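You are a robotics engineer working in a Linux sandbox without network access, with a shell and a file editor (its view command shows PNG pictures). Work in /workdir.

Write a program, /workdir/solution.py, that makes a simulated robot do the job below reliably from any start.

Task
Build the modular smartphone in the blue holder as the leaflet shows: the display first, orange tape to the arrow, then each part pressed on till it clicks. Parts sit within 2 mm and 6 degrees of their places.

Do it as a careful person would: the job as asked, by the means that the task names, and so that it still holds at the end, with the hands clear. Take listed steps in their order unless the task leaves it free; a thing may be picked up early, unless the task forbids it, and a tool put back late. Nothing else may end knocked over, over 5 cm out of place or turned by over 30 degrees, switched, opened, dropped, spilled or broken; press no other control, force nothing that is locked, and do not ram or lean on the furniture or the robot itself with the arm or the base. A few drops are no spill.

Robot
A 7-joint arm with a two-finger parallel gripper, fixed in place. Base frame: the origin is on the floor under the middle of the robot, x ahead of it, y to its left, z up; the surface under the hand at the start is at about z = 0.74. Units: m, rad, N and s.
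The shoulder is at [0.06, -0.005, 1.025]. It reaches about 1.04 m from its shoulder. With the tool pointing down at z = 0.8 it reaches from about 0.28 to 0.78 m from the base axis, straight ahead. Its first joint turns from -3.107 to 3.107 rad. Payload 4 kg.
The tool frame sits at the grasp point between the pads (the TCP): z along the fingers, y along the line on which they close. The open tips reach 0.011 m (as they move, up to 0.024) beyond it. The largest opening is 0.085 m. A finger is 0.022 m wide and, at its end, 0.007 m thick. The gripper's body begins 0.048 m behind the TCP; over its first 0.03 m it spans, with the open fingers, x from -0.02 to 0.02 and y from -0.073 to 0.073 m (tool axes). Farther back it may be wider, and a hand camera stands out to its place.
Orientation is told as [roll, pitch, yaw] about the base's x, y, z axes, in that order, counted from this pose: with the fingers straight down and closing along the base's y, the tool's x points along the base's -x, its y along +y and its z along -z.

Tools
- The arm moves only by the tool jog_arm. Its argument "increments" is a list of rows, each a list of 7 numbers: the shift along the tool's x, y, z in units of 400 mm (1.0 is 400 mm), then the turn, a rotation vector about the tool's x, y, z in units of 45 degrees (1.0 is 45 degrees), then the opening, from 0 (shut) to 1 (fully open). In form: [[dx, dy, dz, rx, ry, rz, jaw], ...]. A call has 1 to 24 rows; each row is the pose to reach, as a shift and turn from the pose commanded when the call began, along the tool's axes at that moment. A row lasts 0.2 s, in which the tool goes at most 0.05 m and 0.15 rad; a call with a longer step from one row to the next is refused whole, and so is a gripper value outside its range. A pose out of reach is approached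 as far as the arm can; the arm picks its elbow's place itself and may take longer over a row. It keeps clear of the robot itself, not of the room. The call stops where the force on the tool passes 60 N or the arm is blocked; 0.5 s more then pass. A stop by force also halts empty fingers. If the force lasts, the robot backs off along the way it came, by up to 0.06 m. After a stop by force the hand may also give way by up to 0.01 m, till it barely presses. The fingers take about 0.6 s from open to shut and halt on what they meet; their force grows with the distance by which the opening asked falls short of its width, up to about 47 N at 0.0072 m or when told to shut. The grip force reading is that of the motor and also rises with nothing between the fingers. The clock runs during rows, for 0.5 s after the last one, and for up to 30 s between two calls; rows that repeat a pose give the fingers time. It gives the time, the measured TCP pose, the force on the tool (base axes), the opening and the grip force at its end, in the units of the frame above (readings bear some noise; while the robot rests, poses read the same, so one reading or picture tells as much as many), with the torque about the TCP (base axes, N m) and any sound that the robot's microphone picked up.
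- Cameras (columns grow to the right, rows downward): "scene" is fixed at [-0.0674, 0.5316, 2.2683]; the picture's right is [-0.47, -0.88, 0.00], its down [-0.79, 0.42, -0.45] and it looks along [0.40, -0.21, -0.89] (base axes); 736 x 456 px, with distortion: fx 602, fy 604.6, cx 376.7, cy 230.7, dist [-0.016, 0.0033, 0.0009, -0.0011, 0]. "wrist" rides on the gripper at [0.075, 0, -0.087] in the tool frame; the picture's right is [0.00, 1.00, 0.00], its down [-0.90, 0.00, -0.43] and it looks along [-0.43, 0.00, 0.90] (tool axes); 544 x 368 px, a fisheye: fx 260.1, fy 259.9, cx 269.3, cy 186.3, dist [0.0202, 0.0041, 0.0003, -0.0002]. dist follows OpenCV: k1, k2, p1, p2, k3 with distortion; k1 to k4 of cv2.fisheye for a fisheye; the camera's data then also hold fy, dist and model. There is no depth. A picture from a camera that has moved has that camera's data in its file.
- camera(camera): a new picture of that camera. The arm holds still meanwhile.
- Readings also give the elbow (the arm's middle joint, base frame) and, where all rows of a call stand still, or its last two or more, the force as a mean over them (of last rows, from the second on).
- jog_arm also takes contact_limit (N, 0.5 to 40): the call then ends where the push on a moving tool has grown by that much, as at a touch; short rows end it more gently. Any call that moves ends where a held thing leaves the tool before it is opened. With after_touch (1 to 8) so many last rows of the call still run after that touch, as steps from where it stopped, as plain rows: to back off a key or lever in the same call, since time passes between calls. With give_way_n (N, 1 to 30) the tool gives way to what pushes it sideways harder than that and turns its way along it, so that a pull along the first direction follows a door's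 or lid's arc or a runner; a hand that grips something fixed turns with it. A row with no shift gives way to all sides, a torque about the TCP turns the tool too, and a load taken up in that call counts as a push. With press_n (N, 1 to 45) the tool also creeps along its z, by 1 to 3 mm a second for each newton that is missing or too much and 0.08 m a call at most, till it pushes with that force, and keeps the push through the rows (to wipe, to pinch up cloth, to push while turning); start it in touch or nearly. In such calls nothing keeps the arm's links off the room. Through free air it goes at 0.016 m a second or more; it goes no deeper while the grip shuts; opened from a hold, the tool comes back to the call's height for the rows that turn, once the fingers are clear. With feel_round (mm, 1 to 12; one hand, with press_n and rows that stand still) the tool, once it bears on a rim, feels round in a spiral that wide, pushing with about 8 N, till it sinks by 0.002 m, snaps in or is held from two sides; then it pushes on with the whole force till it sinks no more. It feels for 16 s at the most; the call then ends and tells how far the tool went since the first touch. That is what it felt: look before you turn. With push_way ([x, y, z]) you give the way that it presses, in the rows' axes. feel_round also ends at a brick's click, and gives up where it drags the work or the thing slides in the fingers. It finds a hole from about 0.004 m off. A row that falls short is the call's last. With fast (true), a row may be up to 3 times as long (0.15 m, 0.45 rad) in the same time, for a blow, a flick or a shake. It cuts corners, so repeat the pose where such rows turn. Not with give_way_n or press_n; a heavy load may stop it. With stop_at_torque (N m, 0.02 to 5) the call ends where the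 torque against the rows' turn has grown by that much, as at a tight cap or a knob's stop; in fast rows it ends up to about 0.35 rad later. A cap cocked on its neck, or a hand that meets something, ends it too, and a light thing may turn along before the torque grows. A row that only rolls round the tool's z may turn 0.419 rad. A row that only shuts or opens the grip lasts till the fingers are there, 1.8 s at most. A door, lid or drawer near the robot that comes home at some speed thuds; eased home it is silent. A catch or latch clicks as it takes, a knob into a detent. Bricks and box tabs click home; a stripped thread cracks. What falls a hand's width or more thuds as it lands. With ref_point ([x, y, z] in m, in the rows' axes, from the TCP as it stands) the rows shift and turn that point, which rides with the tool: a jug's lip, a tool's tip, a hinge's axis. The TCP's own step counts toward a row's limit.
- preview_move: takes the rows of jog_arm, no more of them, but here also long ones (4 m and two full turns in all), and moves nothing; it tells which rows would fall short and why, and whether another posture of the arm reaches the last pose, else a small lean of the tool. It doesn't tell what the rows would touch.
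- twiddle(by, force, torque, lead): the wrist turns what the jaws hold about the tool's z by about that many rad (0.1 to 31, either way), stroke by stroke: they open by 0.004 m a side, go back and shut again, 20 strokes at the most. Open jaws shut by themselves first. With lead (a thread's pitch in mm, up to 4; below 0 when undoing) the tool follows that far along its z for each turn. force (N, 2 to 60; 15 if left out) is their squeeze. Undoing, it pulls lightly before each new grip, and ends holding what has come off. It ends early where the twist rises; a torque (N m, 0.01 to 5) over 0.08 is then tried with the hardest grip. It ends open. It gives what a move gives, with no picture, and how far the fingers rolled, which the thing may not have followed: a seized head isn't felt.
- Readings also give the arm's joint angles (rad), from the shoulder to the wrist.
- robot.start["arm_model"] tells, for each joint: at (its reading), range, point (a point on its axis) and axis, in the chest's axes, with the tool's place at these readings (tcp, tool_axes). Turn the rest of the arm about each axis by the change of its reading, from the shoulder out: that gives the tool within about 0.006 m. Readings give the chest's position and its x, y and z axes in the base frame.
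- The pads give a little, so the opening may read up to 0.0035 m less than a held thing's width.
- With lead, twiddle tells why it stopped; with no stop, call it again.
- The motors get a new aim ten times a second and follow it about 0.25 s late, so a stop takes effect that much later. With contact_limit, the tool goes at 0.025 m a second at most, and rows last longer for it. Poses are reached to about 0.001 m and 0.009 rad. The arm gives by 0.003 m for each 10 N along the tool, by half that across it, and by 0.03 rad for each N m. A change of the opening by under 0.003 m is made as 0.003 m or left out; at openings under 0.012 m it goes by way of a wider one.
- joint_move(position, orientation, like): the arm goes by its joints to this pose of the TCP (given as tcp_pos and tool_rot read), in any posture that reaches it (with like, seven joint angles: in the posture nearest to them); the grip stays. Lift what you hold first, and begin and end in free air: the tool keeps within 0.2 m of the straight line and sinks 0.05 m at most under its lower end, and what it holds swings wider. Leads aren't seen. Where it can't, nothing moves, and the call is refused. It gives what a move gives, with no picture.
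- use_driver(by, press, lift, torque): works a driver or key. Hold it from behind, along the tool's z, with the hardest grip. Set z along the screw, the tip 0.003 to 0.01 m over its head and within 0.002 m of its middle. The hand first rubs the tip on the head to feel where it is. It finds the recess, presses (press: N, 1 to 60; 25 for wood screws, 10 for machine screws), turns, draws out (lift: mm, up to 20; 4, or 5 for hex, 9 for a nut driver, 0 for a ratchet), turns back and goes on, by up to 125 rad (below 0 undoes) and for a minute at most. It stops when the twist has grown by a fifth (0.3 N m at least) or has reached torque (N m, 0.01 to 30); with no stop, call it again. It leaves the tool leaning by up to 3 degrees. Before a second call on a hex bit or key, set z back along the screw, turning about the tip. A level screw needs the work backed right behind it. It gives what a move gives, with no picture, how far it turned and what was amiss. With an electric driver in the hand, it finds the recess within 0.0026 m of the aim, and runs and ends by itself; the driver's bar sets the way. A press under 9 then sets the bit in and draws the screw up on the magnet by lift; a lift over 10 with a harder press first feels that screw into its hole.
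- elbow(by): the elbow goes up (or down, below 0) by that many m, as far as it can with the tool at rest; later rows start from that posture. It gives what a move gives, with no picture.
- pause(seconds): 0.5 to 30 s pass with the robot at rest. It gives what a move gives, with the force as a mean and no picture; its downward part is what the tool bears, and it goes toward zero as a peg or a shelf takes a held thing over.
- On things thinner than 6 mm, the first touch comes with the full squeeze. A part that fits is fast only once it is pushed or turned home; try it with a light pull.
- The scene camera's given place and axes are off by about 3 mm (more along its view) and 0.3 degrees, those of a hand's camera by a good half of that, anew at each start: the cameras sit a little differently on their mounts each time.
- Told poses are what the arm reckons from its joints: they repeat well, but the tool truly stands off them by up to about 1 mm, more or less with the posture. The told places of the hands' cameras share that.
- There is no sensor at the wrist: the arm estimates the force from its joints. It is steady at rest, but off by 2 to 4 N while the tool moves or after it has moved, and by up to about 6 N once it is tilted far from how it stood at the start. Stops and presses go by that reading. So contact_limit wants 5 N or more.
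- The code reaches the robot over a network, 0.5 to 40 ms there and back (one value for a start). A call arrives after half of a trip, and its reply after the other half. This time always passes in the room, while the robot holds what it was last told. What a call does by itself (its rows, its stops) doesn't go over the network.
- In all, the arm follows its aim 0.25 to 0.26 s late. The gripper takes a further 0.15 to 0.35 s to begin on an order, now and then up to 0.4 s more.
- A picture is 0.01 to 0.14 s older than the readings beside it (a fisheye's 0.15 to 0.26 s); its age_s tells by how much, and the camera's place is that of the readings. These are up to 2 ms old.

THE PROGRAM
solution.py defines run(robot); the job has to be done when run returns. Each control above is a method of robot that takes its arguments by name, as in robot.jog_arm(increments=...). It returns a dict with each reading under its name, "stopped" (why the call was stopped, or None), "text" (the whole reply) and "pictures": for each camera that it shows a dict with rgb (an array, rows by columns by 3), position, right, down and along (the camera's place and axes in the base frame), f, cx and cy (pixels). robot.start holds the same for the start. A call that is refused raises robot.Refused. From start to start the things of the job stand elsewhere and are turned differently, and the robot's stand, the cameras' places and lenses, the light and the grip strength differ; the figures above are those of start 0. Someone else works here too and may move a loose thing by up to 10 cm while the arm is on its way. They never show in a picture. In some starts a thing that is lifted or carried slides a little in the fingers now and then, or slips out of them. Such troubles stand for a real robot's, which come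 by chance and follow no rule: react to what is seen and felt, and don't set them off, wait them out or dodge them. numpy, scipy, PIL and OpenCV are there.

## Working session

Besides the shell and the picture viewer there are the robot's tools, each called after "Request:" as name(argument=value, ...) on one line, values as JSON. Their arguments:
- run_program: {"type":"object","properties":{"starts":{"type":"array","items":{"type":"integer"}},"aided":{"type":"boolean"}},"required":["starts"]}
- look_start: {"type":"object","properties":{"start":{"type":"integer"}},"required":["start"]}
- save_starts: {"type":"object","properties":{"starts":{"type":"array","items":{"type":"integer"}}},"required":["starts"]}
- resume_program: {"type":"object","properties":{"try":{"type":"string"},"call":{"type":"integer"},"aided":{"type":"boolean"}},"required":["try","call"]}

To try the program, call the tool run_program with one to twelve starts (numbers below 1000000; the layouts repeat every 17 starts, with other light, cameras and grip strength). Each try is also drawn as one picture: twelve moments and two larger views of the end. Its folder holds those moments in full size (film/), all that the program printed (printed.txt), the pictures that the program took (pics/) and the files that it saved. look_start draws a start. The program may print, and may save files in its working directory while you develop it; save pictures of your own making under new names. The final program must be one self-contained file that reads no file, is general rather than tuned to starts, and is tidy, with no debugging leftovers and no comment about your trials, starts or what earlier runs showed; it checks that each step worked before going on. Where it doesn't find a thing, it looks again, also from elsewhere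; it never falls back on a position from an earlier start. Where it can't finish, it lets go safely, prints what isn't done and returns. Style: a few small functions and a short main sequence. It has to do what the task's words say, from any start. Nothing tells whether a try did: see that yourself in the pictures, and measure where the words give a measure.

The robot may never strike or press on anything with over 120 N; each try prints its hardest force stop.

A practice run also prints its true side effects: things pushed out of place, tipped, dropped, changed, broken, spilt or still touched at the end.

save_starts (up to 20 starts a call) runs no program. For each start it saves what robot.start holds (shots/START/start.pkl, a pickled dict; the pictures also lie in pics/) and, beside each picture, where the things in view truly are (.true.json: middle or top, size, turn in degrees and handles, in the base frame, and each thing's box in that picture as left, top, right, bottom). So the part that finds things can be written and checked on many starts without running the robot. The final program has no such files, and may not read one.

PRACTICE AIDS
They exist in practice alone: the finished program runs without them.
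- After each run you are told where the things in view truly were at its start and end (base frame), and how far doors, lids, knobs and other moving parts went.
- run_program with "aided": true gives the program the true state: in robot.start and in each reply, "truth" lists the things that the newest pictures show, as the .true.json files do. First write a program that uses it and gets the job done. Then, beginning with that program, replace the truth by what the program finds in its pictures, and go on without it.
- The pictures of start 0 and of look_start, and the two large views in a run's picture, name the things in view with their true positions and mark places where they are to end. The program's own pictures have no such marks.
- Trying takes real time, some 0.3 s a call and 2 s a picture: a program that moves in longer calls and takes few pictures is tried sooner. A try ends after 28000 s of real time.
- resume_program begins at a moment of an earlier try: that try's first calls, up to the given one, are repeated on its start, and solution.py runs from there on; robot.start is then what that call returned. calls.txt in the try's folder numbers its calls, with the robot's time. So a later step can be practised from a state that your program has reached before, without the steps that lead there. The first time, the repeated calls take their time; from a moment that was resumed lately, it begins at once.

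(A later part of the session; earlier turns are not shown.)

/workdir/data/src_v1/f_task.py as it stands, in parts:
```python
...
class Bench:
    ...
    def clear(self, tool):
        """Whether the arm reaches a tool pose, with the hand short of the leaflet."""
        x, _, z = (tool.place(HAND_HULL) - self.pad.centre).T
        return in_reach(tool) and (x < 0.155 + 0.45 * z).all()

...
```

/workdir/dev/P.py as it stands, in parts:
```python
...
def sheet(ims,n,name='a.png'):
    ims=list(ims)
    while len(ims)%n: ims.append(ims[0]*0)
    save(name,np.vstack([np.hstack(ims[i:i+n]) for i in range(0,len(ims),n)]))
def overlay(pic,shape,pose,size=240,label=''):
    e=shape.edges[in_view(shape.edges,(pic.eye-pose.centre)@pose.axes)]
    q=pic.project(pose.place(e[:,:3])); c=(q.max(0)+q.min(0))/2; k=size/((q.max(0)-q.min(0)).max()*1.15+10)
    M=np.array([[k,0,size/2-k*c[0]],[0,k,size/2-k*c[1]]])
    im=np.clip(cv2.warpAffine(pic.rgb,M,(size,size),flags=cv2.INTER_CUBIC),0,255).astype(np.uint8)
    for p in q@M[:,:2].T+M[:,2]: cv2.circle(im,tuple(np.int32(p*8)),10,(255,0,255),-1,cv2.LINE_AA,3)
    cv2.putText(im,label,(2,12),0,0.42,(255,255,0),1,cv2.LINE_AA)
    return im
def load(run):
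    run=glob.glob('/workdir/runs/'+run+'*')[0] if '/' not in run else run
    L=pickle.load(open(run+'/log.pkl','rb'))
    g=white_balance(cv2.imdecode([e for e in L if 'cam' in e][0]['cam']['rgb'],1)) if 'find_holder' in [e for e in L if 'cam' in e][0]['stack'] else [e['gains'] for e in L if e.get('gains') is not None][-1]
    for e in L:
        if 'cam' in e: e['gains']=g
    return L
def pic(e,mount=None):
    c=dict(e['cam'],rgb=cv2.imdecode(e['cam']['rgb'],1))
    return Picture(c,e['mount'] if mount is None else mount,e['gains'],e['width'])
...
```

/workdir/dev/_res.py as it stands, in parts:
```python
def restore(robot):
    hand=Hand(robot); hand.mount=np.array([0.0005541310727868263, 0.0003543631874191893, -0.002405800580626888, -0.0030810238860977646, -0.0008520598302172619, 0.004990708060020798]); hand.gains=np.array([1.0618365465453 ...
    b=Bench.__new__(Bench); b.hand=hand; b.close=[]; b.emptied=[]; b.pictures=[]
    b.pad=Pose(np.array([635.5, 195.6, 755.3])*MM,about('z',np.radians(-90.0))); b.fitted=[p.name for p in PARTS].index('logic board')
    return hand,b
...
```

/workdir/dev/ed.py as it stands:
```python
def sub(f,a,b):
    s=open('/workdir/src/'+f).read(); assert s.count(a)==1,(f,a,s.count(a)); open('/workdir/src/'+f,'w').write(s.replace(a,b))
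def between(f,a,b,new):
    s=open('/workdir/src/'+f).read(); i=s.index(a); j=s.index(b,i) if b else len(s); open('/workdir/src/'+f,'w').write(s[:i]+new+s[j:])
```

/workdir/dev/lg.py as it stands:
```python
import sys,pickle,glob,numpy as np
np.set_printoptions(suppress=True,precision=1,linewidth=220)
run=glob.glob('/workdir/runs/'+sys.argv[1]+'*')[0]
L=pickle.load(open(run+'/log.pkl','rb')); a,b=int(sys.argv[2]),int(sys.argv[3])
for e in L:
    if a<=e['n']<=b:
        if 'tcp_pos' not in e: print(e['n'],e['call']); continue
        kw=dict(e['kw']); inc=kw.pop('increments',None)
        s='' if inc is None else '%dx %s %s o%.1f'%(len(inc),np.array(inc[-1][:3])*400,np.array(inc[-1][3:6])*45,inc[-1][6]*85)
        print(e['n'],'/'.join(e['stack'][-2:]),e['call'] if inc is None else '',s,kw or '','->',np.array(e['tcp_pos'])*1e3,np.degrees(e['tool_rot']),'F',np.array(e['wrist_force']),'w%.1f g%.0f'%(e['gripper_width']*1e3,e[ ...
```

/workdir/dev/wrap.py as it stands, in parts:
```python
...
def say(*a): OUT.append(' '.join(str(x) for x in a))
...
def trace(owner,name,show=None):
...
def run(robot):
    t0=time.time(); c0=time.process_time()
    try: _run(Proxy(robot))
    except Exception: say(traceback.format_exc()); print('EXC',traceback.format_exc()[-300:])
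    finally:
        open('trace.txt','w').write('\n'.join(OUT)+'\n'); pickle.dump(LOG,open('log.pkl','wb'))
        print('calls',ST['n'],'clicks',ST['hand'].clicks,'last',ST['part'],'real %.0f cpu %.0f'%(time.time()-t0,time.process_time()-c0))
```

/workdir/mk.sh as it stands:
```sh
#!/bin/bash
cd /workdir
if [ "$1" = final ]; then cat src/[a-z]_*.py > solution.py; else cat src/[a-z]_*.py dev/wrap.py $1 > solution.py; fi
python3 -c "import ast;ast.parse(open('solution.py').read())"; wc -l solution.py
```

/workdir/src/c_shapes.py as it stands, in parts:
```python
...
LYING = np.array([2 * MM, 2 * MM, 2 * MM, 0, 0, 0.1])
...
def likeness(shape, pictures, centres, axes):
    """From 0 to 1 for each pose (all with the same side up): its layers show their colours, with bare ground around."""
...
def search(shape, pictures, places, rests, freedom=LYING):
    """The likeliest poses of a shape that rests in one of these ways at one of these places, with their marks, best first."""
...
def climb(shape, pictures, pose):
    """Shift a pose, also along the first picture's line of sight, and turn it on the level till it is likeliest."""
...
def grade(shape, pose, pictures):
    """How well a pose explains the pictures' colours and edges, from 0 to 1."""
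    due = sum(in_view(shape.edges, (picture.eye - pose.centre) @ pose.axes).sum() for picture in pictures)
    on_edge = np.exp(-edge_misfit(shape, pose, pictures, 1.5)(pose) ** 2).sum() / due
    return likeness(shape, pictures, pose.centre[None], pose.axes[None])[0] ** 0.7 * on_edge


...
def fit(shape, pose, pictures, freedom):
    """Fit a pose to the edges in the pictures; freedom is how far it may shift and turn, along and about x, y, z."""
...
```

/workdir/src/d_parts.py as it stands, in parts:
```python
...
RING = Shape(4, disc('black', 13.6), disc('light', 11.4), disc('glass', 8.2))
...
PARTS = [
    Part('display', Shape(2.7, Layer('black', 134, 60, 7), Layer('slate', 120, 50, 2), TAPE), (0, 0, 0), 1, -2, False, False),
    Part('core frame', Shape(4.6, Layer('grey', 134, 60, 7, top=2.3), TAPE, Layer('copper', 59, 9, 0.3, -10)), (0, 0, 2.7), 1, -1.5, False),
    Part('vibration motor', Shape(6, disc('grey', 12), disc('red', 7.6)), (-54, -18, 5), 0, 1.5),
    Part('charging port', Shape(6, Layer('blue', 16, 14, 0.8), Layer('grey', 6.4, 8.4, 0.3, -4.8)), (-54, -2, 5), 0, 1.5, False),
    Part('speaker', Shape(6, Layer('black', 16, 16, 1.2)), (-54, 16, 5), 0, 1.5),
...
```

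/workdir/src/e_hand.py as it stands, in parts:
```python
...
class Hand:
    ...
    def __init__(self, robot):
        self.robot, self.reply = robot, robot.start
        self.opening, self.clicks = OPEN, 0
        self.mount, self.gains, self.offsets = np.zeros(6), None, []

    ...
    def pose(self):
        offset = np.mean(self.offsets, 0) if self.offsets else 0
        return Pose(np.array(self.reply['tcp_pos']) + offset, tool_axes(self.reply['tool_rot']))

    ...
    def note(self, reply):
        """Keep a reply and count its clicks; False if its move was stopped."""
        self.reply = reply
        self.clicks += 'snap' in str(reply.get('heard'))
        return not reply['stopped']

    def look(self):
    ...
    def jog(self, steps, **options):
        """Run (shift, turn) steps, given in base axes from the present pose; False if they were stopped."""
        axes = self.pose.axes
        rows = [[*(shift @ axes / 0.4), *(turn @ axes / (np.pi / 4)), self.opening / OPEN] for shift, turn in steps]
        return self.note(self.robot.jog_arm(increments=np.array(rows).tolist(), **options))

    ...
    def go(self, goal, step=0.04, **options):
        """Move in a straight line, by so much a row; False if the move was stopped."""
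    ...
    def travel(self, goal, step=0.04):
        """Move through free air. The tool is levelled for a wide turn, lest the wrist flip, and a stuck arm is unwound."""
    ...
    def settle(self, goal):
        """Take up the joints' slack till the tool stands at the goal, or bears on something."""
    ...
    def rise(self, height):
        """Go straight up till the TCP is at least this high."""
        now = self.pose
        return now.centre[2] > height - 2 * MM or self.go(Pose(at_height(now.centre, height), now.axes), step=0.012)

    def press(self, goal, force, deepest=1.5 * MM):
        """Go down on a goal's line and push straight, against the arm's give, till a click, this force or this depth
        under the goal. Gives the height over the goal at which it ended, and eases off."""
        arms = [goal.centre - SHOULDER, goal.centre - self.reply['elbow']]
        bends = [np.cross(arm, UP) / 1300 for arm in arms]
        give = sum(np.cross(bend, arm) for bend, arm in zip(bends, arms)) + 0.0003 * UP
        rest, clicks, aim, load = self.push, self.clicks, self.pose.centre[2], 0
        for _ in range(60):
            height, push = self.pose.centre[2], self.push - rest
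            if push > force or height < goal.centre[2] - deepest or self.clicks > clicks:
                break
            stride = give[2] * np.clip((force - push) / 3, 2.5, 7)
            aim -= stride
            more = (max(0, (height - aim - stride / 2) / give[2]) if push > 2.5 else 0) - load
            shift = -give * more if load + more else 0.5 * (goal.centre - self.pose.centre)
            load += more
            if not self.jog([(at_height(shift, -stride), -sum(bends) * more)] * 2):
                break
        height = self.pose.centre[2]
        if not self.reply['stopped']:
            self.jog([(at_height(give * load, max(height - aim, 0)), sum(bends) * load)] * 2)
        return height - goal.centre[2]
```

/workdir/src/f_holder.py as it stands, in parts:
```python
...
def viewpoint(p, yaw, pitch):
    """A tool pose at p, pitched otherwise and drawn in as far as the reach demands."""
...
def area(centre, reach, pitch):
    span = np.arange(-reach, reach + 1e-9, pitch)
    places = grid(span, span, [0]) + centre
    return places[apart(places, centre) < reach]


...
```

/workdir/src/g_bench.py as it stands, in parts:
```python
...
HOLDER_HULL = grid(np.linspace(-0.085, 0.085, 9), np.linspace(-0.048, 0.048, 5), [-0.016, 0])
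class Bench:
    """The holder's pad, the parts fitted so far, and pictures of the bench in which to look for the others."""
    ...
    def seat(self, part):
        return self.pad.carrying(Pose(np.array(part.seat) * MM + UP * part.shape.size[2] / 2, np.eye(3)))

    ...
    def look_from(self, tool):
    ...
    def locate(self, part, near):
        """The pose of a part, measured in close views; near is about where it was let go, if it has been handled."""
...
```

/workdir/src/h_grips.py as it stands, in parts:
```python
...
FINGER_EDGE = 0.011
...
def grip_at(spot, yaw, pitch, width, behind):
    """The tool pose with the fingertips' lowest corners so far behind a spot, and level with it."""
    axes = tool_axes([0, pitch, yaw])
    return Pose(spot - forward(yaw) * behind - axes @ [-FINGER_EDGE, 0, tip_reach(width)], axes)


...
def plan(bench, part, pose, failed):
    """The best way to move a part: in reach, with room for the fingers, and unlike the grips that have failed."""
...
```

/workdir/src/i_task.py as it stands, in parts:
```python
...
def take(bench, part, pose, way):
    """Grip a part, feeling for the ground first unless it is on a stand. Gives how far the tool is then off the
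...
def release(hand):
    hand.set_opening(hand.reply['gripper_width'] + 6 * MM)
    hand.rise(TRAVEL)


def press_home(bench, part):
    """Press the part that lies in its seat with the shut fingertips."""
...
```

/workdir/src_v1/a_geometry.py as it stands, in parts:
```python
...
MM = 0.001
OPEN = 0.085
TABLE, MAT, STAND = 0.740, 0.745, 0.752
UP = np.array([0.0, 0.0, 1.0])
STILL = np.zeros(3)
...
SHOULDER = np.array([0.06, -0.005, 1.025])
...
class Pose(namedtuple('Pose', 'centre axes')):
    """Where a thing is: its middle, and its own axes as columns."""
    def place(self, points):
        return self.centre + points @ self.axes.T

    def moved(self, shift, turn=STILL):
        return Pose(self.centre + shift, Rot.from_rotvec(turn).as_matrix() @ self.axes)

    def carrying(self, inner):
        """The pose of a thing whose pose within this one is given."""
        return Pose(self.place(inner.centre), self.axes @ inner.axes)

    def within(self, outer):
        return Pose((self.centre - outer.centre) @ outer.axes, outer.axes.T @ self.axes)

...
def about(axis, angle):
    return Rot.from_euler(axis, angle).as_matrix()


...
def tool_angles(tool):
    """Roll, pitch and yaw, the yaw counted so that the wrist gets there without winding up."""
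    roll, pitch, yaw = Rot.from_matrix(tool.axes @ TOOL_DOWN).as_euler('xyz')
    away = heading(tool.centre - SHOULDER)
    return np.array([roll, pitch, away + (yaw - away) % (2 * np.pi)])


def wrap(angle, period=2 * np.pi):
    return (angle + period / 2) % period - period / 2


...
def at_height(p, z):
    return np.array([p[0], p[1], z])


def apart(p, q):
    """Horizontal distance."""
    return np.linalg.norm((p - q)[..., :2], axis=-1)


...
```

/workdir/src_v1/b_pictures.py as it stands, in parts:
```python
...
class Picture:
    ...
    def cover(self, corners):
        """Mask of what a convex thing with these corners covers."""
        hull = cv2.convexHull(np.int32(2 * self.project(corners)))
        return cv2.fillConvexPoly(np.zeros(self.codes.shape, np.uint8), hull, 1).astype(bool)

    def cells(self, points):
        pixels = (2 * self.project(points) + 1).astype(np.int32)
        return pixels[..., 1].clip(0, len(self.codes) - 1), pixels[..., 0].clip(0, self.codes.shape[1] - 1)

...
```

```bash
cd /workdir && grep -H " pop" runs/0[123]*/trace.txt | cut -c1-150; python3 - <<'E'
import glob,pickle,collections
c=collections.Counter()
for d in glob.glob('/workdir/runs/0[123]*/log.pkl'):
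    for e in pickle.load(open(d,'rb')): c[str(e.get('heard'))]+=1
print(c)
E
cat dev/e3.py dev/e4.py | cut -c1-200 | head -50; python3 dev/lg.py 031_start34 712 739 | cut -c1-170
```

```text
runs/031_start32/trace.txt:     #1399 install/put_in/press t=1639  pop [552.3 -11.  798.3] [0.4, 1.3, 2.8]
runs/031_start34/trace.txt:     #440 put_in/press_home/press t=543  pop [684.4 152.9 788.5] [-1.2, -2.6, 2.7]
runs/031_start37/trace.txt:     #402 install/put_in/press_home t=478  pop [584.6  52.4 811.5] [-1.7, -1.0, -0.2]
runs/031_start37/trace.txt:     #566 install/put_in/press t=672  pop [599.   65.5 788.5] [-0.4, -1.3, 0.8]
def tr(hand,names=('lens ring',)):
    hand.look()
    say('   truth',[(t['name'][:6],t['centre'],t['yaw'],t['tilt']) for t in ST['truth'] if t['name'] in names][:1])
def _run(robot):
    hand,b=restore(robot)
    part=PARTS[18]._replace(tips=0.5)
    b.pictures=[b.look_from(viewpoint(at_height(b.pad.centre+[-0.2,0,0],0.87),np.pi,0.3))]
    pose=b.locate(part,np.array([.674,-.0446,.748]))
    way=plan(b,part,pose,[])
    take(hand,part,pose,way)
    carry(b,part,pose.within(way.take),way); tr(hand)
    def attempt(put):
        hand.go(put.moved(UP*0.005)); hand.settle(put.moved(UP*0.004))
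        h=hand.press(put,16,deepest=MM); OUT.pop(); say('try',(put.centre-way.put.centre)*1e3,np.degrees(way.put.turn_to(put))[2].round(),'h %.1f'%(h*1e3),(hand.pose.centre-way.put.centre)*1e3,hand.cl
        hand.rise(put.centre[2]+0.006)
    for d in grid([0,-1,1],[0,-1,1],[0])*0.8*MM:
        attempt(way.put.moved(d))
        if hand.clicks: break
    for k in range(1,16):
        if hand.clicks: break
        attempt(way.put.moved(STILL,UP*np.radians(7*k)))
    tr(hand)
    release(hand)
def tr(hand,names=('lens ring',)):
    hand.look()
    say('   truth',[(t['name'][:6],t['centre'],t['yaw'],t['tilt']) for t in ST['truth'] if t['name'] in names][:1])
def _run(robot):
    hand,b=restore(robot)
    part=PARTS[18]._replace(tips=0.5)
    b.pictures=[b.look_from(viewpoint(at_height(b.pad.centre+[-0.2,0,0],0.87),np.pi,0.3))]
    pose=b.locate(part,np.array([.674,-.0446,.748]))
    way=plan(b,part,pose,[])
    take(hand,part,pose,way)
    carry(b,part,pose.within(way.take),way); tr(hand)
    put=way.put.moved(STILL,UP*np.radians(17))
    hand.go(put.moved(UP*0.005)); hand.settle(put.moved(UP*0.004))
    hand.press(put,5); hand.jog([(-UP*0.012,STILL)]*2); tr(hand)
    for k in range(16):
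        hand.jog([(STILL,UP*np.radians(1.2))]*2)
        say(k,np.degrees(tool_angles(hand.pose)).round(1),hand.reply['wrist_force'],hand.reply['ft_torque'],hand.clicks); tr(hand)
        if hand.clicks: break
    hand.jog([(UP*0.012,STILL)]*2)
    release(hand); tr(hand)
712 install/inspect  4x [ -0.4 -84.1  -0.9] [ 0.   0.  -0.1] o85.0  -> [685.2 223.8 813.2] [  -0.1   -0.1 -179.9] F [ 0.3 -1.8  1.1] w84.7 g0  
713 install/inspect pause  {'seconds': 0.5} -> [685.2 223.7 813.2] [  -0.1   -0.1 -180. ] F [ 0.1 -1.8  1.1] w84.7 g0  
714 camera
715 install/inspect  6x [  0.6 169.4  -0.9] [-0.1  0.1 -0. ] o85.0  -> [686.2  54.9 814.3] [   0.     0.  -179.9] F [-0.2 -1.7 -0.1] w84.7 g0  
716 install/inspect pause  {'seconds': 0.5} -> [686.2  54.8 814.4] [   0.    -0.1 -179.9] F [-0.3 -1.9 -0.3] w84.7 g0  
717 camera
718 install/inspect  4x [ -0.3 -84.5   0.6] [0.  0.1 0.1] o85.0  -> [686.  139.2 813.4] [   0.    -0.1 -179.9] F [ 0.5 -2.6  0.2] w84.7 g0  
719 install/inspect pause  {'seconds': 0.5} -> [686.  139.4 813.6] [   0.    -0.1 -179.9] F [ 0.5 -2.5  0.4] w84.7 g0  
720 camera
721 install/press_home  13x [-0.3  0.1  1.5] [ -0.1   0.1 -89.9] o0.0  -> [685.8 138.7 811.7] [  0.3   0.  -90.1] F [ 0.8 -0.5  0.3] w0.0 g36  
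722 install/press_home  2x [ 0.6 -0.1  9.8] [ 0.3  0.  -0. ] o0.0  -> [685.2 139.9 802.3] [  0.   -0.3 -90.1] F [ 0.4 -1.5 -0.9] w0.0 g36  
723 install/press_home  1x [-0.4  0.4  2.7] [ 0.   0.2 -0. ] o0.0  -> [686.6 138.4 799.9] [ -0.2   0.1 -90.2] F [ 1.2 -1.3  1.7] w0.0 g36  
724 install/press_home  1x [ 0.8 -0.7  0.8] [0. 0. 0.] o0.0  -> [685.6 139.7 798.5] [ -0.3   0.1 -90.1] F [ 0.8 -1.8  2. ] w0.0 g36  
725 install/press_home  1x [-0.3  0.1 -0.4] [-0.2  0.  -0. ] o0.0  -> [685.6 139.7 798.6] [ -0.2   0.1 -90.1] F [ 0.9 -1.8  2. ] w0.0 g36  
726 press_home/press  2x [-0.2  0.1  1.7] [0. 0. 0.] o0.0  -> [685.7 139.6 797.6] [ -0.3   0.1 -90.1] F [ 0.9 -2.1  2.1] w0.0 g36  
727 press_home/press  2x [-0.1  0.   1.7] [0. 0. 0.] o0.0  -> [685.8 139.6 795.3] [ -0.3   0.1 -90.1] F [ 0.8 -1.7  3.8] w0.0 g36  
728 press_home/press  2x [-0.1 -0.   1.7] [0. 0. 0.] o0.0  -> [685.8 139.5 794.5] [ -0.3   0.1 -90.1] F [ 0.6 -2.4  2.4] w0.0 g36  
729 press_home/press  2x [-0.1 -0.   1.7] [0. 0. 0.] o0.0  -> [685.9 139.7 793.6] [ -0.2   0.1 -90.1] F [ 0.  -1.8  4.3] w0.0 g37  
730 press_home/press  2x [-0.2 -0.1  1.7] [0. 0. 0.] o0.0  -> [685.5 139.4 793.3] [ -0.1   0.2 -90.1] F [ 0.7 -1.2  7.1] w0.0 g37  
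731 press_home/press  2x [-0.5 -1.2  1.7] [ 0.2 -0.1  0. ] o0.0  -> [685.5 139.4 792.2] [ -0.1   0.2 -90.1] F [ 0.7 -1.2  7.6] w0.0 g37  snap
732 press_home/press  2x [ 0.5  1.2 -3.9] [-0.2  0.1 -0. ] o0.0  -> [685.4 139.3 792.4] [ -0.3   0.1 -90.1] F [ 0.  -1.5  2.5] w0.0 g37  
733 press_home/press  2x [0.  0.2 4.8] [0. 0. 0.] o0.0  -> [686.  139.6 792.2] [ -0.1   0.1 -90.1] F [-1.  -0.9  7.1] w0.0 g37  
734 press_home/press  2x [-0.8 -2.   4.8] [ 0.4 -0.1  0. ] o0.0  -> [685.8 139.4 791.8] [  0.2   0.2 -90.1] F [ 0.  -0.5 13.3] w0.0 g37  
735 press_home/press  2x [-0.5 -1.3  4.8] [ 0.2 -0.1  0. ] o0.0  -> [685.5 138.9 791.4] [  0.1   0.2 -90.1] F [ 0.5 -0.3 18.3] w0.0 g37  
736 press_home/press  2x [-0.5 -1.3  4.8] [ 0.2 -0.1  0. ] o0.0  -> [685.3 138.8 791.2] [  0.3   0.4 -90.1] F [-0.3 -0.2 23.4] w0.0 g37  
737 press_home/press  2x [-0.5 -1.3  4.8] [ 0.3 -0.1  0. ] o0.0  -> [685.4 138.9 791.1] [  0.1   0.3 -90.2] F [-0.2 -0.5 29.6] w0.0 g37  
738 press_home/press  2x [-0.5 -1.3  4.8] [ 0.3 -0.1  0. ] o0.0  -> [685.  139.5 790.7] [  0.5   0.2 -90.2] F [ 0.4  0.2 34.9] w0.0 g37  snap
739 press_home/press  2x [  2.9   7.3 -26.9] [-1.4  0.5  0. ] o0.0  -> [685.8 139.1 791.4] [ -0.1  -0.1 -90.2] F [ 0.1 -1.1  2.1] w0.0 g37  Traceback (most recent call last):
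  File "<stdin>", line 4, in <module>
AttributeError: 'tuple' object has no attribute 'get'
```

```bash
cd /workdir && python3 dev/lg.py 031_start37 398 402 | cut -c1-170; echo; python3 dev/lg.py 031_start37 562 568 | cut -c1-170; echo; python3 dev/lg.py 031_start34 437 441 | cut -c1-170; echo;  python3 dev/lg.py 031_start32 1396 1401 | cut -c1-170; grep "snap\|pop\|==" runs/031_start37/trace.txt | cut -c1-100 | sed -n 12,34p
```

```text
398 press_home/press  2x [-0.5 -1.2  4. ] [ 0.2 -0.1 -0. ] o0.0  -> [584.5  52.3 788.8] [  0.1  -0.1 -89.9] F [-0.2 -1.5 24.2] w0.0 g45  
399 press_home/press  2x [-0.5 -1.2  4. ] [ 0.2 -0.1 -0. ] o0.0  -> [584.7  52.1 788.4] [  0.3  -0.1 -89.9] F [-0.5 -1.4 30.4] w0.0 g45  
400 press_home/press  2x [-0.4 -1.1  3.8] [ 0.2 -0.1 -0. ] o0.0  -> [584.6  52.2 788.2] [  0.1  -0.3 -90.2] F [-1.7 -1.  37.3] w0.0 g45  snap
401 press_home/press  2x [  2.6   6.3 -22.5] [-1.2  0.4  0. ] o0.0  -> [584.5  51.9 788.7] [ -0.2   0.1 -90.1] F [-1.  -2.3  2.3] w0.0 g45  
402 put_in/press_home  3x [  0.   -0.1 -23.2] [0. 0. 0.] o0.0  -> [584.6  52.4 811.5] [ -0.2   0.2 -90.2] F [-1.7 -1.  -0.2] w0.0 g42  pop

562 put_in/press  2x [ 0.1 -0.1  4. ] [0. 0. 0.] o4.0  -> [598.8  65.1 788.4] [  0.    0.1 180. ] F [-1.  -1.7  7.3] w12.0 g42  
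563 put_in/press  2x [-1.9  0.5  4. ] [-0.1 -0.3 -0. ] o4.0  -> [598.8  65.2 788.3] [  0.    0.3 180. ] F [-1.  -1.2 11.2] w12.0 g42  
564 put_in/press  2x [-1.3  0.4  4. ] [-0.1 -0.2 -0. ] o4.0  -> [599.   65.4 788.1] [ -0.2   0.4 180. ] F [-0.4 -0.5 16.9] w12.0 g43  
565 put_in/press  2x [-1.3  0.4  4. ] [-0.1 -0.2  0. ] o4.0  -> [599.1  65.3 787.8] [ -0.1   0.2 180. ] F [-0.9 -0.4 22.2] w12.0 g43  snap
566 put_in/press  2x [  4.4  -1.3 -15.2] [ 0.2  0.8 -0. ] o4.0  -> [599.   65.5 788.5] [  0.    0.1 180. ] F [-0.4 -1.3  0.8] w12.0 g42  pop
567 put_in/release  3x [0. 0. 0.] [0. 0. 0.] o18.0  -> [598.5  65.5 787.9] [ -0.1   0.1 180. ] F [-0.8 -1.5 -0.5] w17.6 g0  
568 put_in/release  4x [  0.  -0. -24.] [-0.  0. -0.] o18.0  -> [598.7  65.6 812.4] [ -0.1   0.1 180. ] F [-0.5 -1.4 -0.2] w17.6 g0  

437 press_home/press  2x [-0.6 -1.4  4.8] [ 0.3 -0.1  0. ] o0.0  -> [685.2 152.2 788. ] [  0.1   0.3 -90.3] F [-1.6 -3.6 22.7] w0.0 g37  
438 press_home/press  2x [-0.6 -1.4  4.8] [ 0.3 -0.1  0. ] o0.0  -> [685.1 152.2 787.9] [  0.2   0.1 -90.4] F [-0.5 -3.4 28.5] w0.0 g37  
439 press_home/press  2x [-0.5 -1.4  4.8] [ 0.3 -0.1  0. ] o0.0  -> [684.9 151.9 787.1] [  0.2   0.3 -90.4] F [ 1.5 -2.7 32.4] w0.0 g37  snap
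440 press_home/press  2x [  3.1   7.6 -27.3] [-1.5  0.5 -0. ] o0.0  -> [684.4 152.9 788.5] [ -0.2   0.3 -90.3] F [-1.2 -2.6  2.7] w0.0 g37  pop
441 put_in/press_home  3x [  0.1  -0.1 -23.6] [ 0.  0. -0.] o0.0  -> [684.4 152.2 810.6] [ -0.3   0.3 -90.3] F [ 0.8 -0.9  0.9] w0.0 g38  

1396 put_in/press  2x [-1.2 -0.4  3.7] [ 0.  -0.2  0. ] o5.6  -> [552.5 -10.8 798.8] [ -0.1   0.3 179.9] F [ 0.3  0.9 16.3] w13.7 g41  
1397 put_in/press  2x [-1.1 -0.3  3.7] [ 0.  -0.2  0. ] o5.6  -> [552.5 -10.8 798.3] [ -0.1   0.5 179.9] F [-0.4  0.3 22. ] w13.7 g42  
1398 put_in/press  2x [-1.  -0.3  3.7] [ 0.  -0.2  0. ] o5.6  -> [552.8 -10.9 796.9] [ -0.1   0.1 179.9] F [ 1.   0.1 26.5] w13.7 g41  snap
1399 put_in/press  2x [  4.7   1.6 -15.5] [-0.2  0.9 -0. ] o5.6  -> [552.3 -11.  798.3] [ -0.1   0.2 179.9] F [0.4 1.3 2.8] w13.7 g41  pop
1400 put_in/release  3x [0. 0. 0.] [0. 0. 0.] o19.7  -> [552.2 -11.3 797. ] [ -0.1   0.2 179.9] F [ 0.1  0.8 -0.7] w19.5 g0  
1401 put_in/release  3x [  0.1  -0.  -15.1] [-0. -0.  0.] o19.7  -> [551.8 -11.5 811.9] [ -0.1   0.2 179.9] F [-0.1  1.4 -0.9] w19.5 g0  
== logic board #348 t=417
     #400 put_in/press_home/press t=476  snap [584.6  52.2 788.2] [-1.7, -1.0, 37.3]
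     #402 install/put_in/press_home t=478  pop [584.6  52.4 811.5] [-1.7, -1.0, -0.2]
== SIM holder #402 t=478
     #437 install/put_in/press t=526  snap [568.   65.2 788.1] [-1.3, 0.1, 17.3]
== radio shield #440 t=530
     #523 install/put_in/press t=615  snap [583.   64.9 787.8] [-1.1, -1.2, 28.6]
== processor shield #526 t=618
     #565 install/put_in/press t=671  snap [599.1  65.3 787.8] [-0.9, -0.4, 22.2]
     #566 install/put_in/press t=672  pop [599.   65.5 788.5] [-0.4, -1.3, 0.8]
== earpiece #568 t=675
     #608 install/put_in/press t=724  snap [568.1  39.7 788.5] [-1.1, -0.1, 12.9]
== zoom camera #611 t=727
     #681 install/press_home/press t=805  snap [585.7  39.3 791.8] [-1.2, -1.2, 11.9]
== wide camera #683 t=807
     #710 install/put_in/press t=839  snap [601.8  39.1 788.5] [3.0, -1.0, 3.2]
== battery #713 t=843
     #749 install/put_in/press t=884  snap [584.5 105.5 785.2] [-0.9, -1.2, 16.7]
== charging coil #752 t=888
     #793 install/put_in/press t=936  snap [584.5 106.8 786.1] [-0.5, 3.3, 22.3]
== back shell #796 t=940
     #833 install/put_in/press t=986  snap [585.   94.8 782.2] [-0.7, -0.2, 29.1]
== camera bezel #836 t=990
```

```bash
cd /workdir && python3 - <<'E'
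exec(open('dev/ed.py').read())
f='e_hand.py'
between(f,"    def press(",None,'''    def bear_down(self, goal, force, deepest=1.5 * MM):
        """Go down on a goal's line and push straight, against the arm's give, till a click, this force or this depth
        under the goal. Gives the step that takes the push off again."""
        arms = [goal.centre - SHOULDER, goal.centre - self.reply['elbow']]
        bends = [np.cross(arm, UP) / 1300 for arm in arms]
        give = sum(np.cross(bend, arm) for bend, arm in zip(bends, arms)) + 0.0003 * UP
        rest, snaps, aim, load = self.push, self.snaps, self.pose.centre[2], 0
        for _ in range(60):
            height, push = self.pose.centre[2], self.push - rest
            if push > force or height < goal.centre[2] - deepest or self.snaps > snaps:
                break
            stride = give[2] * np.clip((force - push) / 3, 2.5, 6)
            aim -= stride
            more = (max(0, (height - aim - stride / 2) / give[2]) if push > 2.5 else 0) - load
            shift = -give * more if load + more else 0.5 * (goal.centre - self.pose.centre)
            load += more
            if not self.jog([(at_height(shift, -stride), -sum(bends) * more)] * 2):
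                return STILL, STILL
        if self.snaps > snaps:
            self.jog([(STILL, STILL)] * 3)
        return at_height(give * load, max(self.pose.centre[2] - aim, 0)), sum(bends) * load

    def ease_off(self, shift, turn):
        if not self.reply['stopped']:
            self.jog([(shift * share, turn * share) for share in (0.3, 0.6, 0.85, 1, 1)])

    def press(self, goal, force, deepest=1.5 * MM):
        """Bear down and ease off; gives the height over the goal at which the push ended."""
        back = self.bear_down(goal, force, deepest)
        height = self.pose.centre[2] - goal.centre[2]
        self.ease_off(*back)
        return height


''')
sub(f,"self.opening, self.clicks = OPEN, 0","self.opening, self.snaps, self.pops = OPEN, 0, 0")
sub(f,"""        self.clicks += 'snap' in str(reply.get('heard'))
""","""        self.snaps += str(reply.get('heard')).count('snap')
        self.pops += str(reply.get('heard')).count('pop')
""")
sub(f,"count its clicks;","count the parts heard to snap in and to pop out;")
s=open('dev/wrap.py').read().replace("'clicks',ST['hand'].clicks","'snaps',ST['hand'].snaps,'pops',ST['hand'].pops"); open('dev/wrap.py','w').write(s)
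E
cat > dev/e11.py <<'E'
def _run(robot):
    hand,b=restore(robot)
    part=PARTS[17]; seat=b.seat(part)
    def tr():
        hand.look(); T=[t for t in ST['truth'] if t['name']=='lens ring']
        t=min(T,key=lambda t:apart(np.array(t['centre']),seat.centre)); return t['centre'],t['yaw'],t['tilt']
    goal=grip_at(seat.centre+UP*2*MM,np.pi,0,0,FINGER_EDGE)
    hand.opening=0; hand.travel(Pose(at_height(goal.centre,0.815),goal.axes))
    say('start',tr())
    for force,sign in ((8,1),(20,-1),(45,1)):
        hand.go(goal.moved(UP*0.006),step=0.01); hand.settle(goal.moved(UP*0.004)); hand.press(goal,5)
        back=hand.bear_down(goal,force)
        for k in range(5):
            hand.jog([(STILL,UP*np.radians(sign*a)) for a in (2.5,5,7.5,10,10)])
            say(force,np.degrees(tool_angles(hand.pose)).round(1),(hand.pose.centre-goal.centre)*1e3,hand.reply['wrist_force'],hand.reply['ft_torque'],hand.snaps,tr())
            if hand.snaps: break
        hand.ease_off(*back); hand.rise(0.812)
        if hand.snaps: break
    say('end',tr())
E
python3 dev/mkres.py 031_start37 948 dev/e11.py && ./mk.sh dev/_res.py
```

```text
1242 solution.py
```

Request:
resume_program(try="031_start37", call=948, aided=true)

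```text
start 37: the program ran to its end; ended at 1144 s after 24 calls; force stops 0; side effects: mp lens1 is still touched; picture: runs/032_start37/film.png
truly, at the start (base frame, m): display module middle [0.475, 0.335, 0.753], turned -87.0 degrees; core frame middle [0.569, 0.34, 0.754], turned -87.0 degrees; speaker module middle [0.48, -0.057, 0.755], turned -89.0 degrees; charging port module middle [0.48, -0.109, 0.755], turned -89.0 degrees; vibration motor middle [0.481, -0.161, 0.755], turned -89.0 degrees; module bracket middle [0.657, -0.21, 0.754], turned -89.0 degrees; logic board middle [0.481, 0.221, 0.753], turned -87.0 degrees; processor shield middle [0.482, -0.213, 0.754], turned -89.0 degrees; radio shield middle [0.535, -0.056, 0.754], turned -89.0 degrees; sim holder middle [0.535, -0.108, 0.754], turned -89.0 degrees; wide camera middle [0.536, -0.16, 0.754], turned -89.0 degrees; zoom camera middle [0.537, -0.212, 0.754], turned -89.0 degrees; earpiece module middle [0.59, -0.055, 0.754], turned -89.0 degrees; slim battery middle [0.576, 0.226, 0.755], turned -87.0 degrees; charging coil middle [0.671, 0.232, 0.754], turned -87.0 degrees; teal back shell middle [0.664, 0.346, 0.755], turned -87.0 degrees
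truly, at the end (base frame, m): display module middle [0.585, 0.095, 0.757], turned -90.0 degrees; core frame middle [0.585, 0.095, 0.761], turned -90.0 degrees; teal back shell middle [0.585, 0.095, 0.766], turned -90.0 degrees; camera bezel middle [0.594, 0.04, 0.773], turned -90.0 degrees; module parts board middle [0.576, -0.133, 0.748], turned -89.0 degrees; phone leaflet middle [0.838, 0.109, 0.873], turned -91.0 degrees; housing parts board middle [0.572, 0.3, 0.749], turned -87.0 degrees; spares board middle [0.56, -0.375, 0.749], turned -90.0 degrees
EXC                                                                                                          ~~^^
  File "solution.py", line 1229, in tr
    t=min(T,key=lambda t:apart(np.array(t['centre']),seat.centre)); return t['centre'],t['yaw'],t['tilt']
ValueError: min() iterable argument is empty

calls 24 snaps 0 pops 0 last None real 23 cpu 0
```

```bash
cd /workdir && cat > dev/e11.py <<'E'
def _run(robot):
    hand,b=restore(robot)
    part=PARTS[17]; seat=b.seat(part)
    goal=grip_at(seat.centre+UP*2*MM,np.pi,0,0,FINGER_EDGE)
    def tr():
        hand.rise(0.815); hand.go(Pose(at_height(goal.centre,0.815)-[0.02,0,0],goal.axes))
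        hand.look(); T=[t for t in ST['truth'] if t['name']=='lens ring']
        t=min(T,key=lambda t:apart(np.array(t['centre']),seat.centre)); return t['centre'],t['yaw'],t['tilt']
    hand.opening=0; hand.travel(Pose(at_height(goal.centre,0.815),goal.axes))
    say('start',tr())
    for force,sign in ((6,1),(12,-1),(20,1),(45,-1),(45,1),(45,1)):
        hand.go(goal.moved(UP*0.006),step=0.01); hand.settle(goal.moved(UP*0.004)); hand.press(goal,5); OUT.pop()
        back=hand.bear_down(goal,force)
        for k in range(3):
            hand.jog([(STILL,UP*np.radians(sign*a)) for a in (2.5,5,7.5,10,10)])
            say(force,np.degrees(tool_angles(hand.pose)).round(1),(hand.pose.centre-goal.centre)*1e3,hand.reply['wrist_force'],hand.reply['ft_torque'],hand.snaps)
            if hand.snaps: break
        hand.ease_off(*back); say('   ->',tr())
        if hand.snaps: break
E
python3 dev/mkres.py 031_start37 948 dev/e11.py && ./mk.sh dev/_res.py
```

```text
1242 solution.py
```

Request:
resume_program(try="031_start37", call=948, aided=true)

```text
start 37: the program ran to its end; ended at 1294 s after 166 calls; force stops 0; side effects: none; picture: runs/033_start37/film.png
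truly, at the start (base frame, m): display module middle [0.475, 0.335, 0.753], turned -87.0 degrees; core frame middle [0.569, 0.34, 0.754], turned -87.0 degrees; speaker module middle [0.48, -0.057, 0.755], turned -89.0 degrees; charging port module middle [0.48, -0.109, 0.755], turned -89.0 degrees; vibration motor middle [0.481, -0.161, 0.755], turned -89.0 degrees; module bracket middle [0.657, -0.21, 0.754], turned -89.0 degrees; logic board middle [0.481, 0.221, 0.753], turned -87.0 degrees; processor shield middle [0.482, -0.213, 0.754], turned -89.0 degrees; radio shield middle [0.535, -0.056, 0.754], turned -89.0 degrees; sim holder middle [0.535, -0.108, 0.754], turned -89.0 degrees; wide camera middle [0.536, -0.16, 0.754], turned -89.0 degrees; zoom camera middle [0.537, -0.212, 0.754], turned -89.0 degrees; earpiece module middle [0.59, -0.055, 0.754], turned -89.0 degrees; slim battery middle [0.576, 0.226, 0.755], turned -87.0 degrees; charging coil middle [0.671, 0.232, 0.754], turned -87.0 degrees; teal back shell middle [0.664, 0.346, 0.755], turned -87.0 degrees
truly, at the end (base frame, m): display module middle [0.585, 0.095, 0.757], turned -90.0 degrees; core frame middle [0.585, 0.095, 0.761], turned -90.0 degrees; zoom camera middle [0.586, 0.039, 0.766], turned -91.0 degrees; teal back shell middle [0.585, 0.095, 0.766], turned -90.0 degrees; camera bezel middle [0.594, 0.04, 0.773], turned -90.0 degrees; lens ring middle [0.602, 0.039, 0.777], turned 14.0 degrees; module parts board middle [0.576, -0.133, 0.748], turned -89.0 degrees; phone leaflet middle [0.838, 0.109, 0.873], turned -91.0 degrees; housing parts board middle [0.572, 0.3, 0.749], turned -87.0 degrees; spares board middle [0.56, -0.375, 0.749], turned -90.0 degrees
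calls 166 snaps 0 pops 0 last None real 236 cpu 1
```

```bash
cd /workdir && cat runs/033_start37/trace.txt | cut -c1-150
```

```text
start ([0.601, 0.039, 0.777], -13.0, 0)
6 [ -0.3  -0.1 189.8] [0.3 0.2 0.9] [-1.4, -0.6, 7.1] [-0.38, -0.3, -0.06] 0
6 [  0.1  -0.2 199.7] [0.4 0.3 0.9] [-0.8, -0.5, 7.1] [-0.14, -0.05, -0.15] 0
6 [  0.2   0.  210. ] [0.3 0.5 0.9] [0.6, -0.6, 6.4] [-0.02, -0.1, -0.04] 0
   -> ([0.601, 0.04, 0.777], 7.0, 0)
12 [  0.    0.4 170.1] [ 0.1 -0.6  0.8] [0.4, 0.3, 12.0] [-0.15, -0.06, -0.18] 0
12 [  0.1   0.1 159.9] [ 0.3 -1.   1.1] [-0.5, -1.3, 11.9] [0.0, 0.1, 0.02] 0
12 [  0.1   0.  150. ] [ 0.2 -1.3  1.1] [0.2, -1.5, 11.6] [-0.39, 0.03, 0.07] 0
   -> ([0.601, 0.04, 0.777], -8.0, 0)
20 [  0.1   0.1 190. ] [0.3 0.1 0.8] [-0.2, 0.4, 22.3] [-0.14, 0.07, -0.13] 0
20 [ -0.1  -0.1 199.8] [-0.1  0.7  0.5] [-0.3, 0.5, 22.9] [-0.06, 0.1, -0.03] 0
20 [  0.   -0.3 209.8] [-0.5  1.4  0.5] [-1.4, 2.0, 24.0] [-0.29, 0.03, -0.07] 0
   -> ([0.602, 0.039, 0.777], 7.0, 0)
45 [  0.    0.1 170.4] [ 0.3 -0.7  0.6] [-0.2, -0.9, 46.5] [-0.09, 0.1, 0.1] 0
45 [  0.1   0.  160.2] [ 0.4 -1.4  0.5] [-1.3, -2.0, 46.7] [-0.23, 0.12, 0.28] 0
45 [  0.1   0.2 150.3] [-0.1 -2.1  0.5] [-0.4, -1.3, 46.9] [-0.15, 0.1, 0.15] 0
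   -> ([0.601, 0.04, 0.777], 1.0, 0)
45 [  0.2   0.  189.6] [0.6 0.5 0.4] [0.7, 0.2, 46.5] [0.02, 0.07, -0.14] 0
45 [  0.2   0.1 199.8] [0.4 1.  0.4] [-0.2, 1.0, 48.0] [-0.17, 0.01, 0.0] 0
45 [  0.1   0.  209.5] [0.1 1.6 0.6] [-0.4, 2.0, 48.8] [0.06, 0.13, -0.23] 0
   -> ([0.602, 0.04, 0.777], 7.0, 0)
45 [  0.    0.4 189.8] [0.2 0.5 0.7] [-0.3, 1.8, 47.9] [-0.14, 0.01, -0.18] 0
45 [  0.    0.2 200. ] [0.4 1.  0.4] [0.8, 1.7, 48.4] [-0.17, 0.05, -0.1] 0
45 [  0.1   0.  209.9] [0.3 1.4 0.4] [-0.1, 2.0, 47.8] [-0.18, -0.05, -0.13] 0
   -> ([0.602, 0.039, 0.777], 14.0, 0)
```

```bash
cd /workdir && sed -i 's/hand\.clicks/hand.snaps/g' src/i_task.py && cat > dev/e12.py <<'E'
def _run(robot):
    hand,b=restore(robot)
    part=PARTS[17]; seat=b.seat(part)
    b.pictures=[b.look_from(viewpoint(at_height(b.pad.centre+[-0.2,0,0],0.87),np.pi,0.3))]
    def see():
        pose=b.locate(part,seat.centre); OUT.pop()
        t=min([t for t in ST['truth'] if t['name']=='lens ring'],key=lambda t:apart(np.array(t['centre']),seat.centre))
        bz=fit(PARTS[16].shape,b.seat(PARTS[16]),b.close,LYING); sh=fit(PARTS[15].shape,b.seat(PARTS[15]),b.close,LYING)
        say('SEE',t['centre'],t['yaw'],'ring',(pose.centre-seat.centre)*1e3,'bezel',(bz.centre-b.seat(PARTS[16]).centre)*1e3,'shell',(sh.centre-b.seat(PARTS[15]).centre)*1e3)
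        return pose,np.radians(t['yaw'])
    pose,yaw=see()
    for d in [(-0.6,0),(0,0),(0.5,0),(1.0,0),(0.5,-0.6),(0.5,0.6)]:
        way=plan(b,part,pose,[]); off=take(b,part,pose,way)
        put=seat.moved(np.r_[d,0]*MM,-UP*wrap(yaw,np.pi/4)).carrying(way.put.carrying(off).within(seat))
        hand.go(hand.pose.moved(UP*4*MM)); hand.go(put.moved(UP*5*MM)); hand.settle(put.moved(UP*4*MM)); hand.press(put,5,deepest=MM); release(hand)
        say('TRY',d); pose,yaw=see(); press_home(b,part); pose,yaw=see()
        if hand.snaps: break
E
python3 dev/mkres.py 031_start37 948 dev/e12.py && ./mk.sh dev/_res.py
```

```text
1240 solution.py
```

Request:
resume_program(try="031_start37", call=948, aided=true)

```text
start 37: the program ran to its end; ended at 1218 s after 86 calls; force stops 0; side effects: none; picture: runs/034_start37/film.png
truly, at the start (base frame, m): display module middle [0.475, 0.335, 0.753], turned -87.0 degrees; core frame middle [0.569, 0.34, 0.754], turned -87.0 degrees; speaker module middle [0.48, -0.057, 0.755], turned -89.0 degrees; charging port module middle [0.48, -0.109, 0.755], turned -89.0 degrees; vibration motor middle [0.481, -0.161, 0.755], turned -89.0 degrees; module bracket middle [0.657, -0.21, 0.754], turned -89.0 degrees; logic board middle [0.481, 0.221, 0.753], turned -87.0 degrees; processor shield middle [0.482, -0.213, 0.754], turned -89.0 degrees; radio shield middle [0.535, -0.056, 0.754], turned -89.0 degrees; sim holder middle [0.535, -0.108, 0.754], turned -89.0 degrees; wide camera middle [0.536, -0.16, 0.754], turned -89.0 degrees; zoom camera middle [0.537, -0.212, 0.754], turned -89.0 degrees; earpiece module middle [0.59, -0.055, 0.754], turned -89.0 degrees; slim battery middle [0.576, 0.226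, 0.755], turned -87.0 degrees; charging coil middle [0.671, 0.232, 0.754], turned -87.0 degrees; teal back shell middle [0.664, 0.346, 0.755], turned -87.0 degrees
truly, at the end (base frame, m): display module middle [0.585, 0.095, 0.757], turned -90.0 degrees; core frame middle [0.585, 0.095, 0.761], turned -90.0 degrees; zoom camera middle [0.586, 0.039, 0.766], turned -91.0 degrees; teal back shell middle [0.585, 0.095, 0.766], turned -90.0 degrees; camera bezel middle [0.593, 0.04, 0.773], turned -90.0 degrees; lens ring middle [0.448, 0.06, 0.742], turned 125.0 degrees; lens ring middle [0.601, 0.04, 0.776], turned 0.0 degrees; module parts board middle [0.576, -0.133, 0.748], turned -89.0 degrees; phone leaflet middle [0.838, 0.109, 0.873], turned -91.0 degrees; housing parts board middle [0.572, 0.3, 0.749], turned -87.0 degrees; spares board middle [0.56, -0.375, 0.749], turned -90.0 degrees
calls 86 snaps 1 pops 0 last None real 95 cpu 12
```

```bash
cd /workdir && grep "SEE\|TRY\|F50\|snap\|pop\|Error" runs/034_start37/trace.txt | cut -c1-150
```

```text
SEE [0.601, 0.039, 0.777] -13.0 ring [-0.6 -0.1  1.9] bezel [-0.4  0.3  0.2] shell [ 0.4 -0.3  0.3]
TRY (-0.6, 0)
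SEE [0.601, 0.039, 0.777] 0.0 ring [-0.4 -0.   2.2] bezel [-0.2  0.3  0.5] shell [ 0.4 -0.5  0.7]
     #74 press_home/press t=1205  snap [601.8  39.6 801.4] [-0.8, -1.5, 22.3]
   press F50 -> -0.6 | [0.9 0.1 0.5]19 [0.3 0.1 -0.6]22 [0.3 0.1 -0.6]22 [0.4 0.2 0.1]2
SEE [0.601, 0.04, 0.776] 0.0 ring [-0.3  0.4  0.7] bezel [-0.2  0.5  0.4] shell [ 0.3 -0.1  0.1]
```

```bash
cd /workdir/dev && export OMP_NUM_THREADS=1; cat > t43.py <<'E'
# ring guesses in the first survey
from P import *
import re
def bench_of(d):
    L=load(d); l=[l for l in open(d+'/trace.txt') if l.strip().startswith('calibrate')][-1]; v=[float(x) for x in re.findall(r'-?[\d.]+',l)[:4]]
    b=Bench.__new__(Bench); b.pad=Pose(np.array(v[:3])*MM,about('z',np.radians(v[3]))); b.fitted=0; b.emptied=[]
    E=[e for e in L if 'cam' in e and 'survey' in e['stack']][:10]; b.pictures=[pic(e) for e in E]
    for q in b.pictures: q.holder=q.cover(b.pad.place(HOLDER_HULL))
    R=[]
    for e in L:
        if e.get('part')=='first lens ring' and 'take' in e['stack']: break
        for t in (e.get('truth') or []) if 'cam' in e else []:
            if t['name']=='lens ring' and all(apart(np.array(t['centre']),r[0])>0.005 for r in R): R.append((np.array(t['centre']),t['tilt']))
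    return b,R,L
if __name__=='__main__':
  ims=[]
  for d in sorted(glob.glob('/workdir/runs/031*')):
    b,R,L=bench_of(d)
    for c,tilt in R:
        gt=Pose(c,about('x',np.radians(tilt))); P=sorted(b.pictures,key=lambda q:np.linalg.norm(q.eye-c)+(not q.clear[q.cells(c)]))[:3]; s=''
        for q in P:
            g=fit(RING,climb(RING,[q],gt),[q],LYING); f=search(RING,[q],area(at_height(q.eye,MAT+3*MM),0.22,RING.pitch),[gt.axes])
            rank=[i for i,(m,p) in enumerate(f) if apart(p.centre,c)<0.012]
            s+=' | d%.0f mark %.2f lik %.2f rank %s'%(np.linalg.norm(q.eye-c)*1e3,grade(RING,g,[q]),likeness(RING,[q],g.centre[None],g.axes[None])[0],rank[:1])
            ims.append(overlay(q,RING,g,120,d[-2:]))
        print(d[-2:],((c-b.pad.centre)*1e3).round(),tilt,s)
  sheet(ims,12)
E
python3 t43.py
```

```text
32 [102. -30. -13.] 0  | d260 mark 0.50 lik 0.46 rank [] | d284 mark 0.49 lik 0.45 rank [] | d315 mark 0.32 lik 0.25 rank []
32 [ -21. -186.   -8.] 0  | d238 mark 0.45 lik 0.55 rank [] | d261 mark 0.54 lik 0.54 rank [] | d288 mark 0.45 lik 0.41 rank []
33 [-107.  -56.  -14.] 0  | d244 mark 0.48 lik 0.49 rank [0] | d256 mark 0.39 lik 0.36 rank [] | d315 mark 0.32 lik 0.25 rank []
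33 [ 150. -327.  -14.] 0  | d280 mark 0.44 lik 0.41 rank [] | d330 mark 0.29 lik 0.22 rank [] | d386 mark 0.00 lik 0.12 rank []
34 [-179. -152.  -14.] 0  | d237 mark 0.50 lik 0.56 rank [] | d280 mark 0.32 lik 0.27 rank [] | d281 mark 0.38 lik 0.38 rank []
34 [  39. -326.  -14.] 0  | d243 mark 0.33 lik 0.31 rank [] | d298 mark 0.32 lik 0.27 rank [] | d406 mark 0.19 lik 0.13 rank []
35 [102. -60. -14.] 0  | d265 mark 0.36 lik 0.36 rank [] | d274 mark 0.30 lik 0.27 rank [] | d333 mark 0.19 lik 0.15 rank []
35 [-68. -40. -14.] 180  | d254 mark 0.67 lik 0.80 rank [0] | d254 mark 0.82 lik 0.98 rank [0] | d275 mark 0.79 lik 0.99 rank [0]
36 [-118.  -59.  -14.] 0  | d246 mark 0.43 lik 0.45 rank [] | d255 mark 0.38 lik 0.35 rank [] | d317 mark 0.24 lik 0.22 rank []
36 [ 245. -197.  -14.] 0  | d344 mark 0.00 lik 0.12 rank [] | d354 mark 0.00 lik 0.12 rank [] | d392 mark 0.00 lik 0.12 rank []
37 [-136.  -35.  -14.] 0  | d241 mark 0.48 lik 0.55 rank [0] | d265 mark 0.37 lik 0.33 rank [] | d301 mark 0.32 lik 0.28 rank []
37 [ -69. -177.   -9.] 0  | d249 mark 0.26 lik 0.43 rank [] | d250 mark 0.54 lik 0.51 rank [0] | d275 mark 0.50 lik 0.50 rank [0]
```

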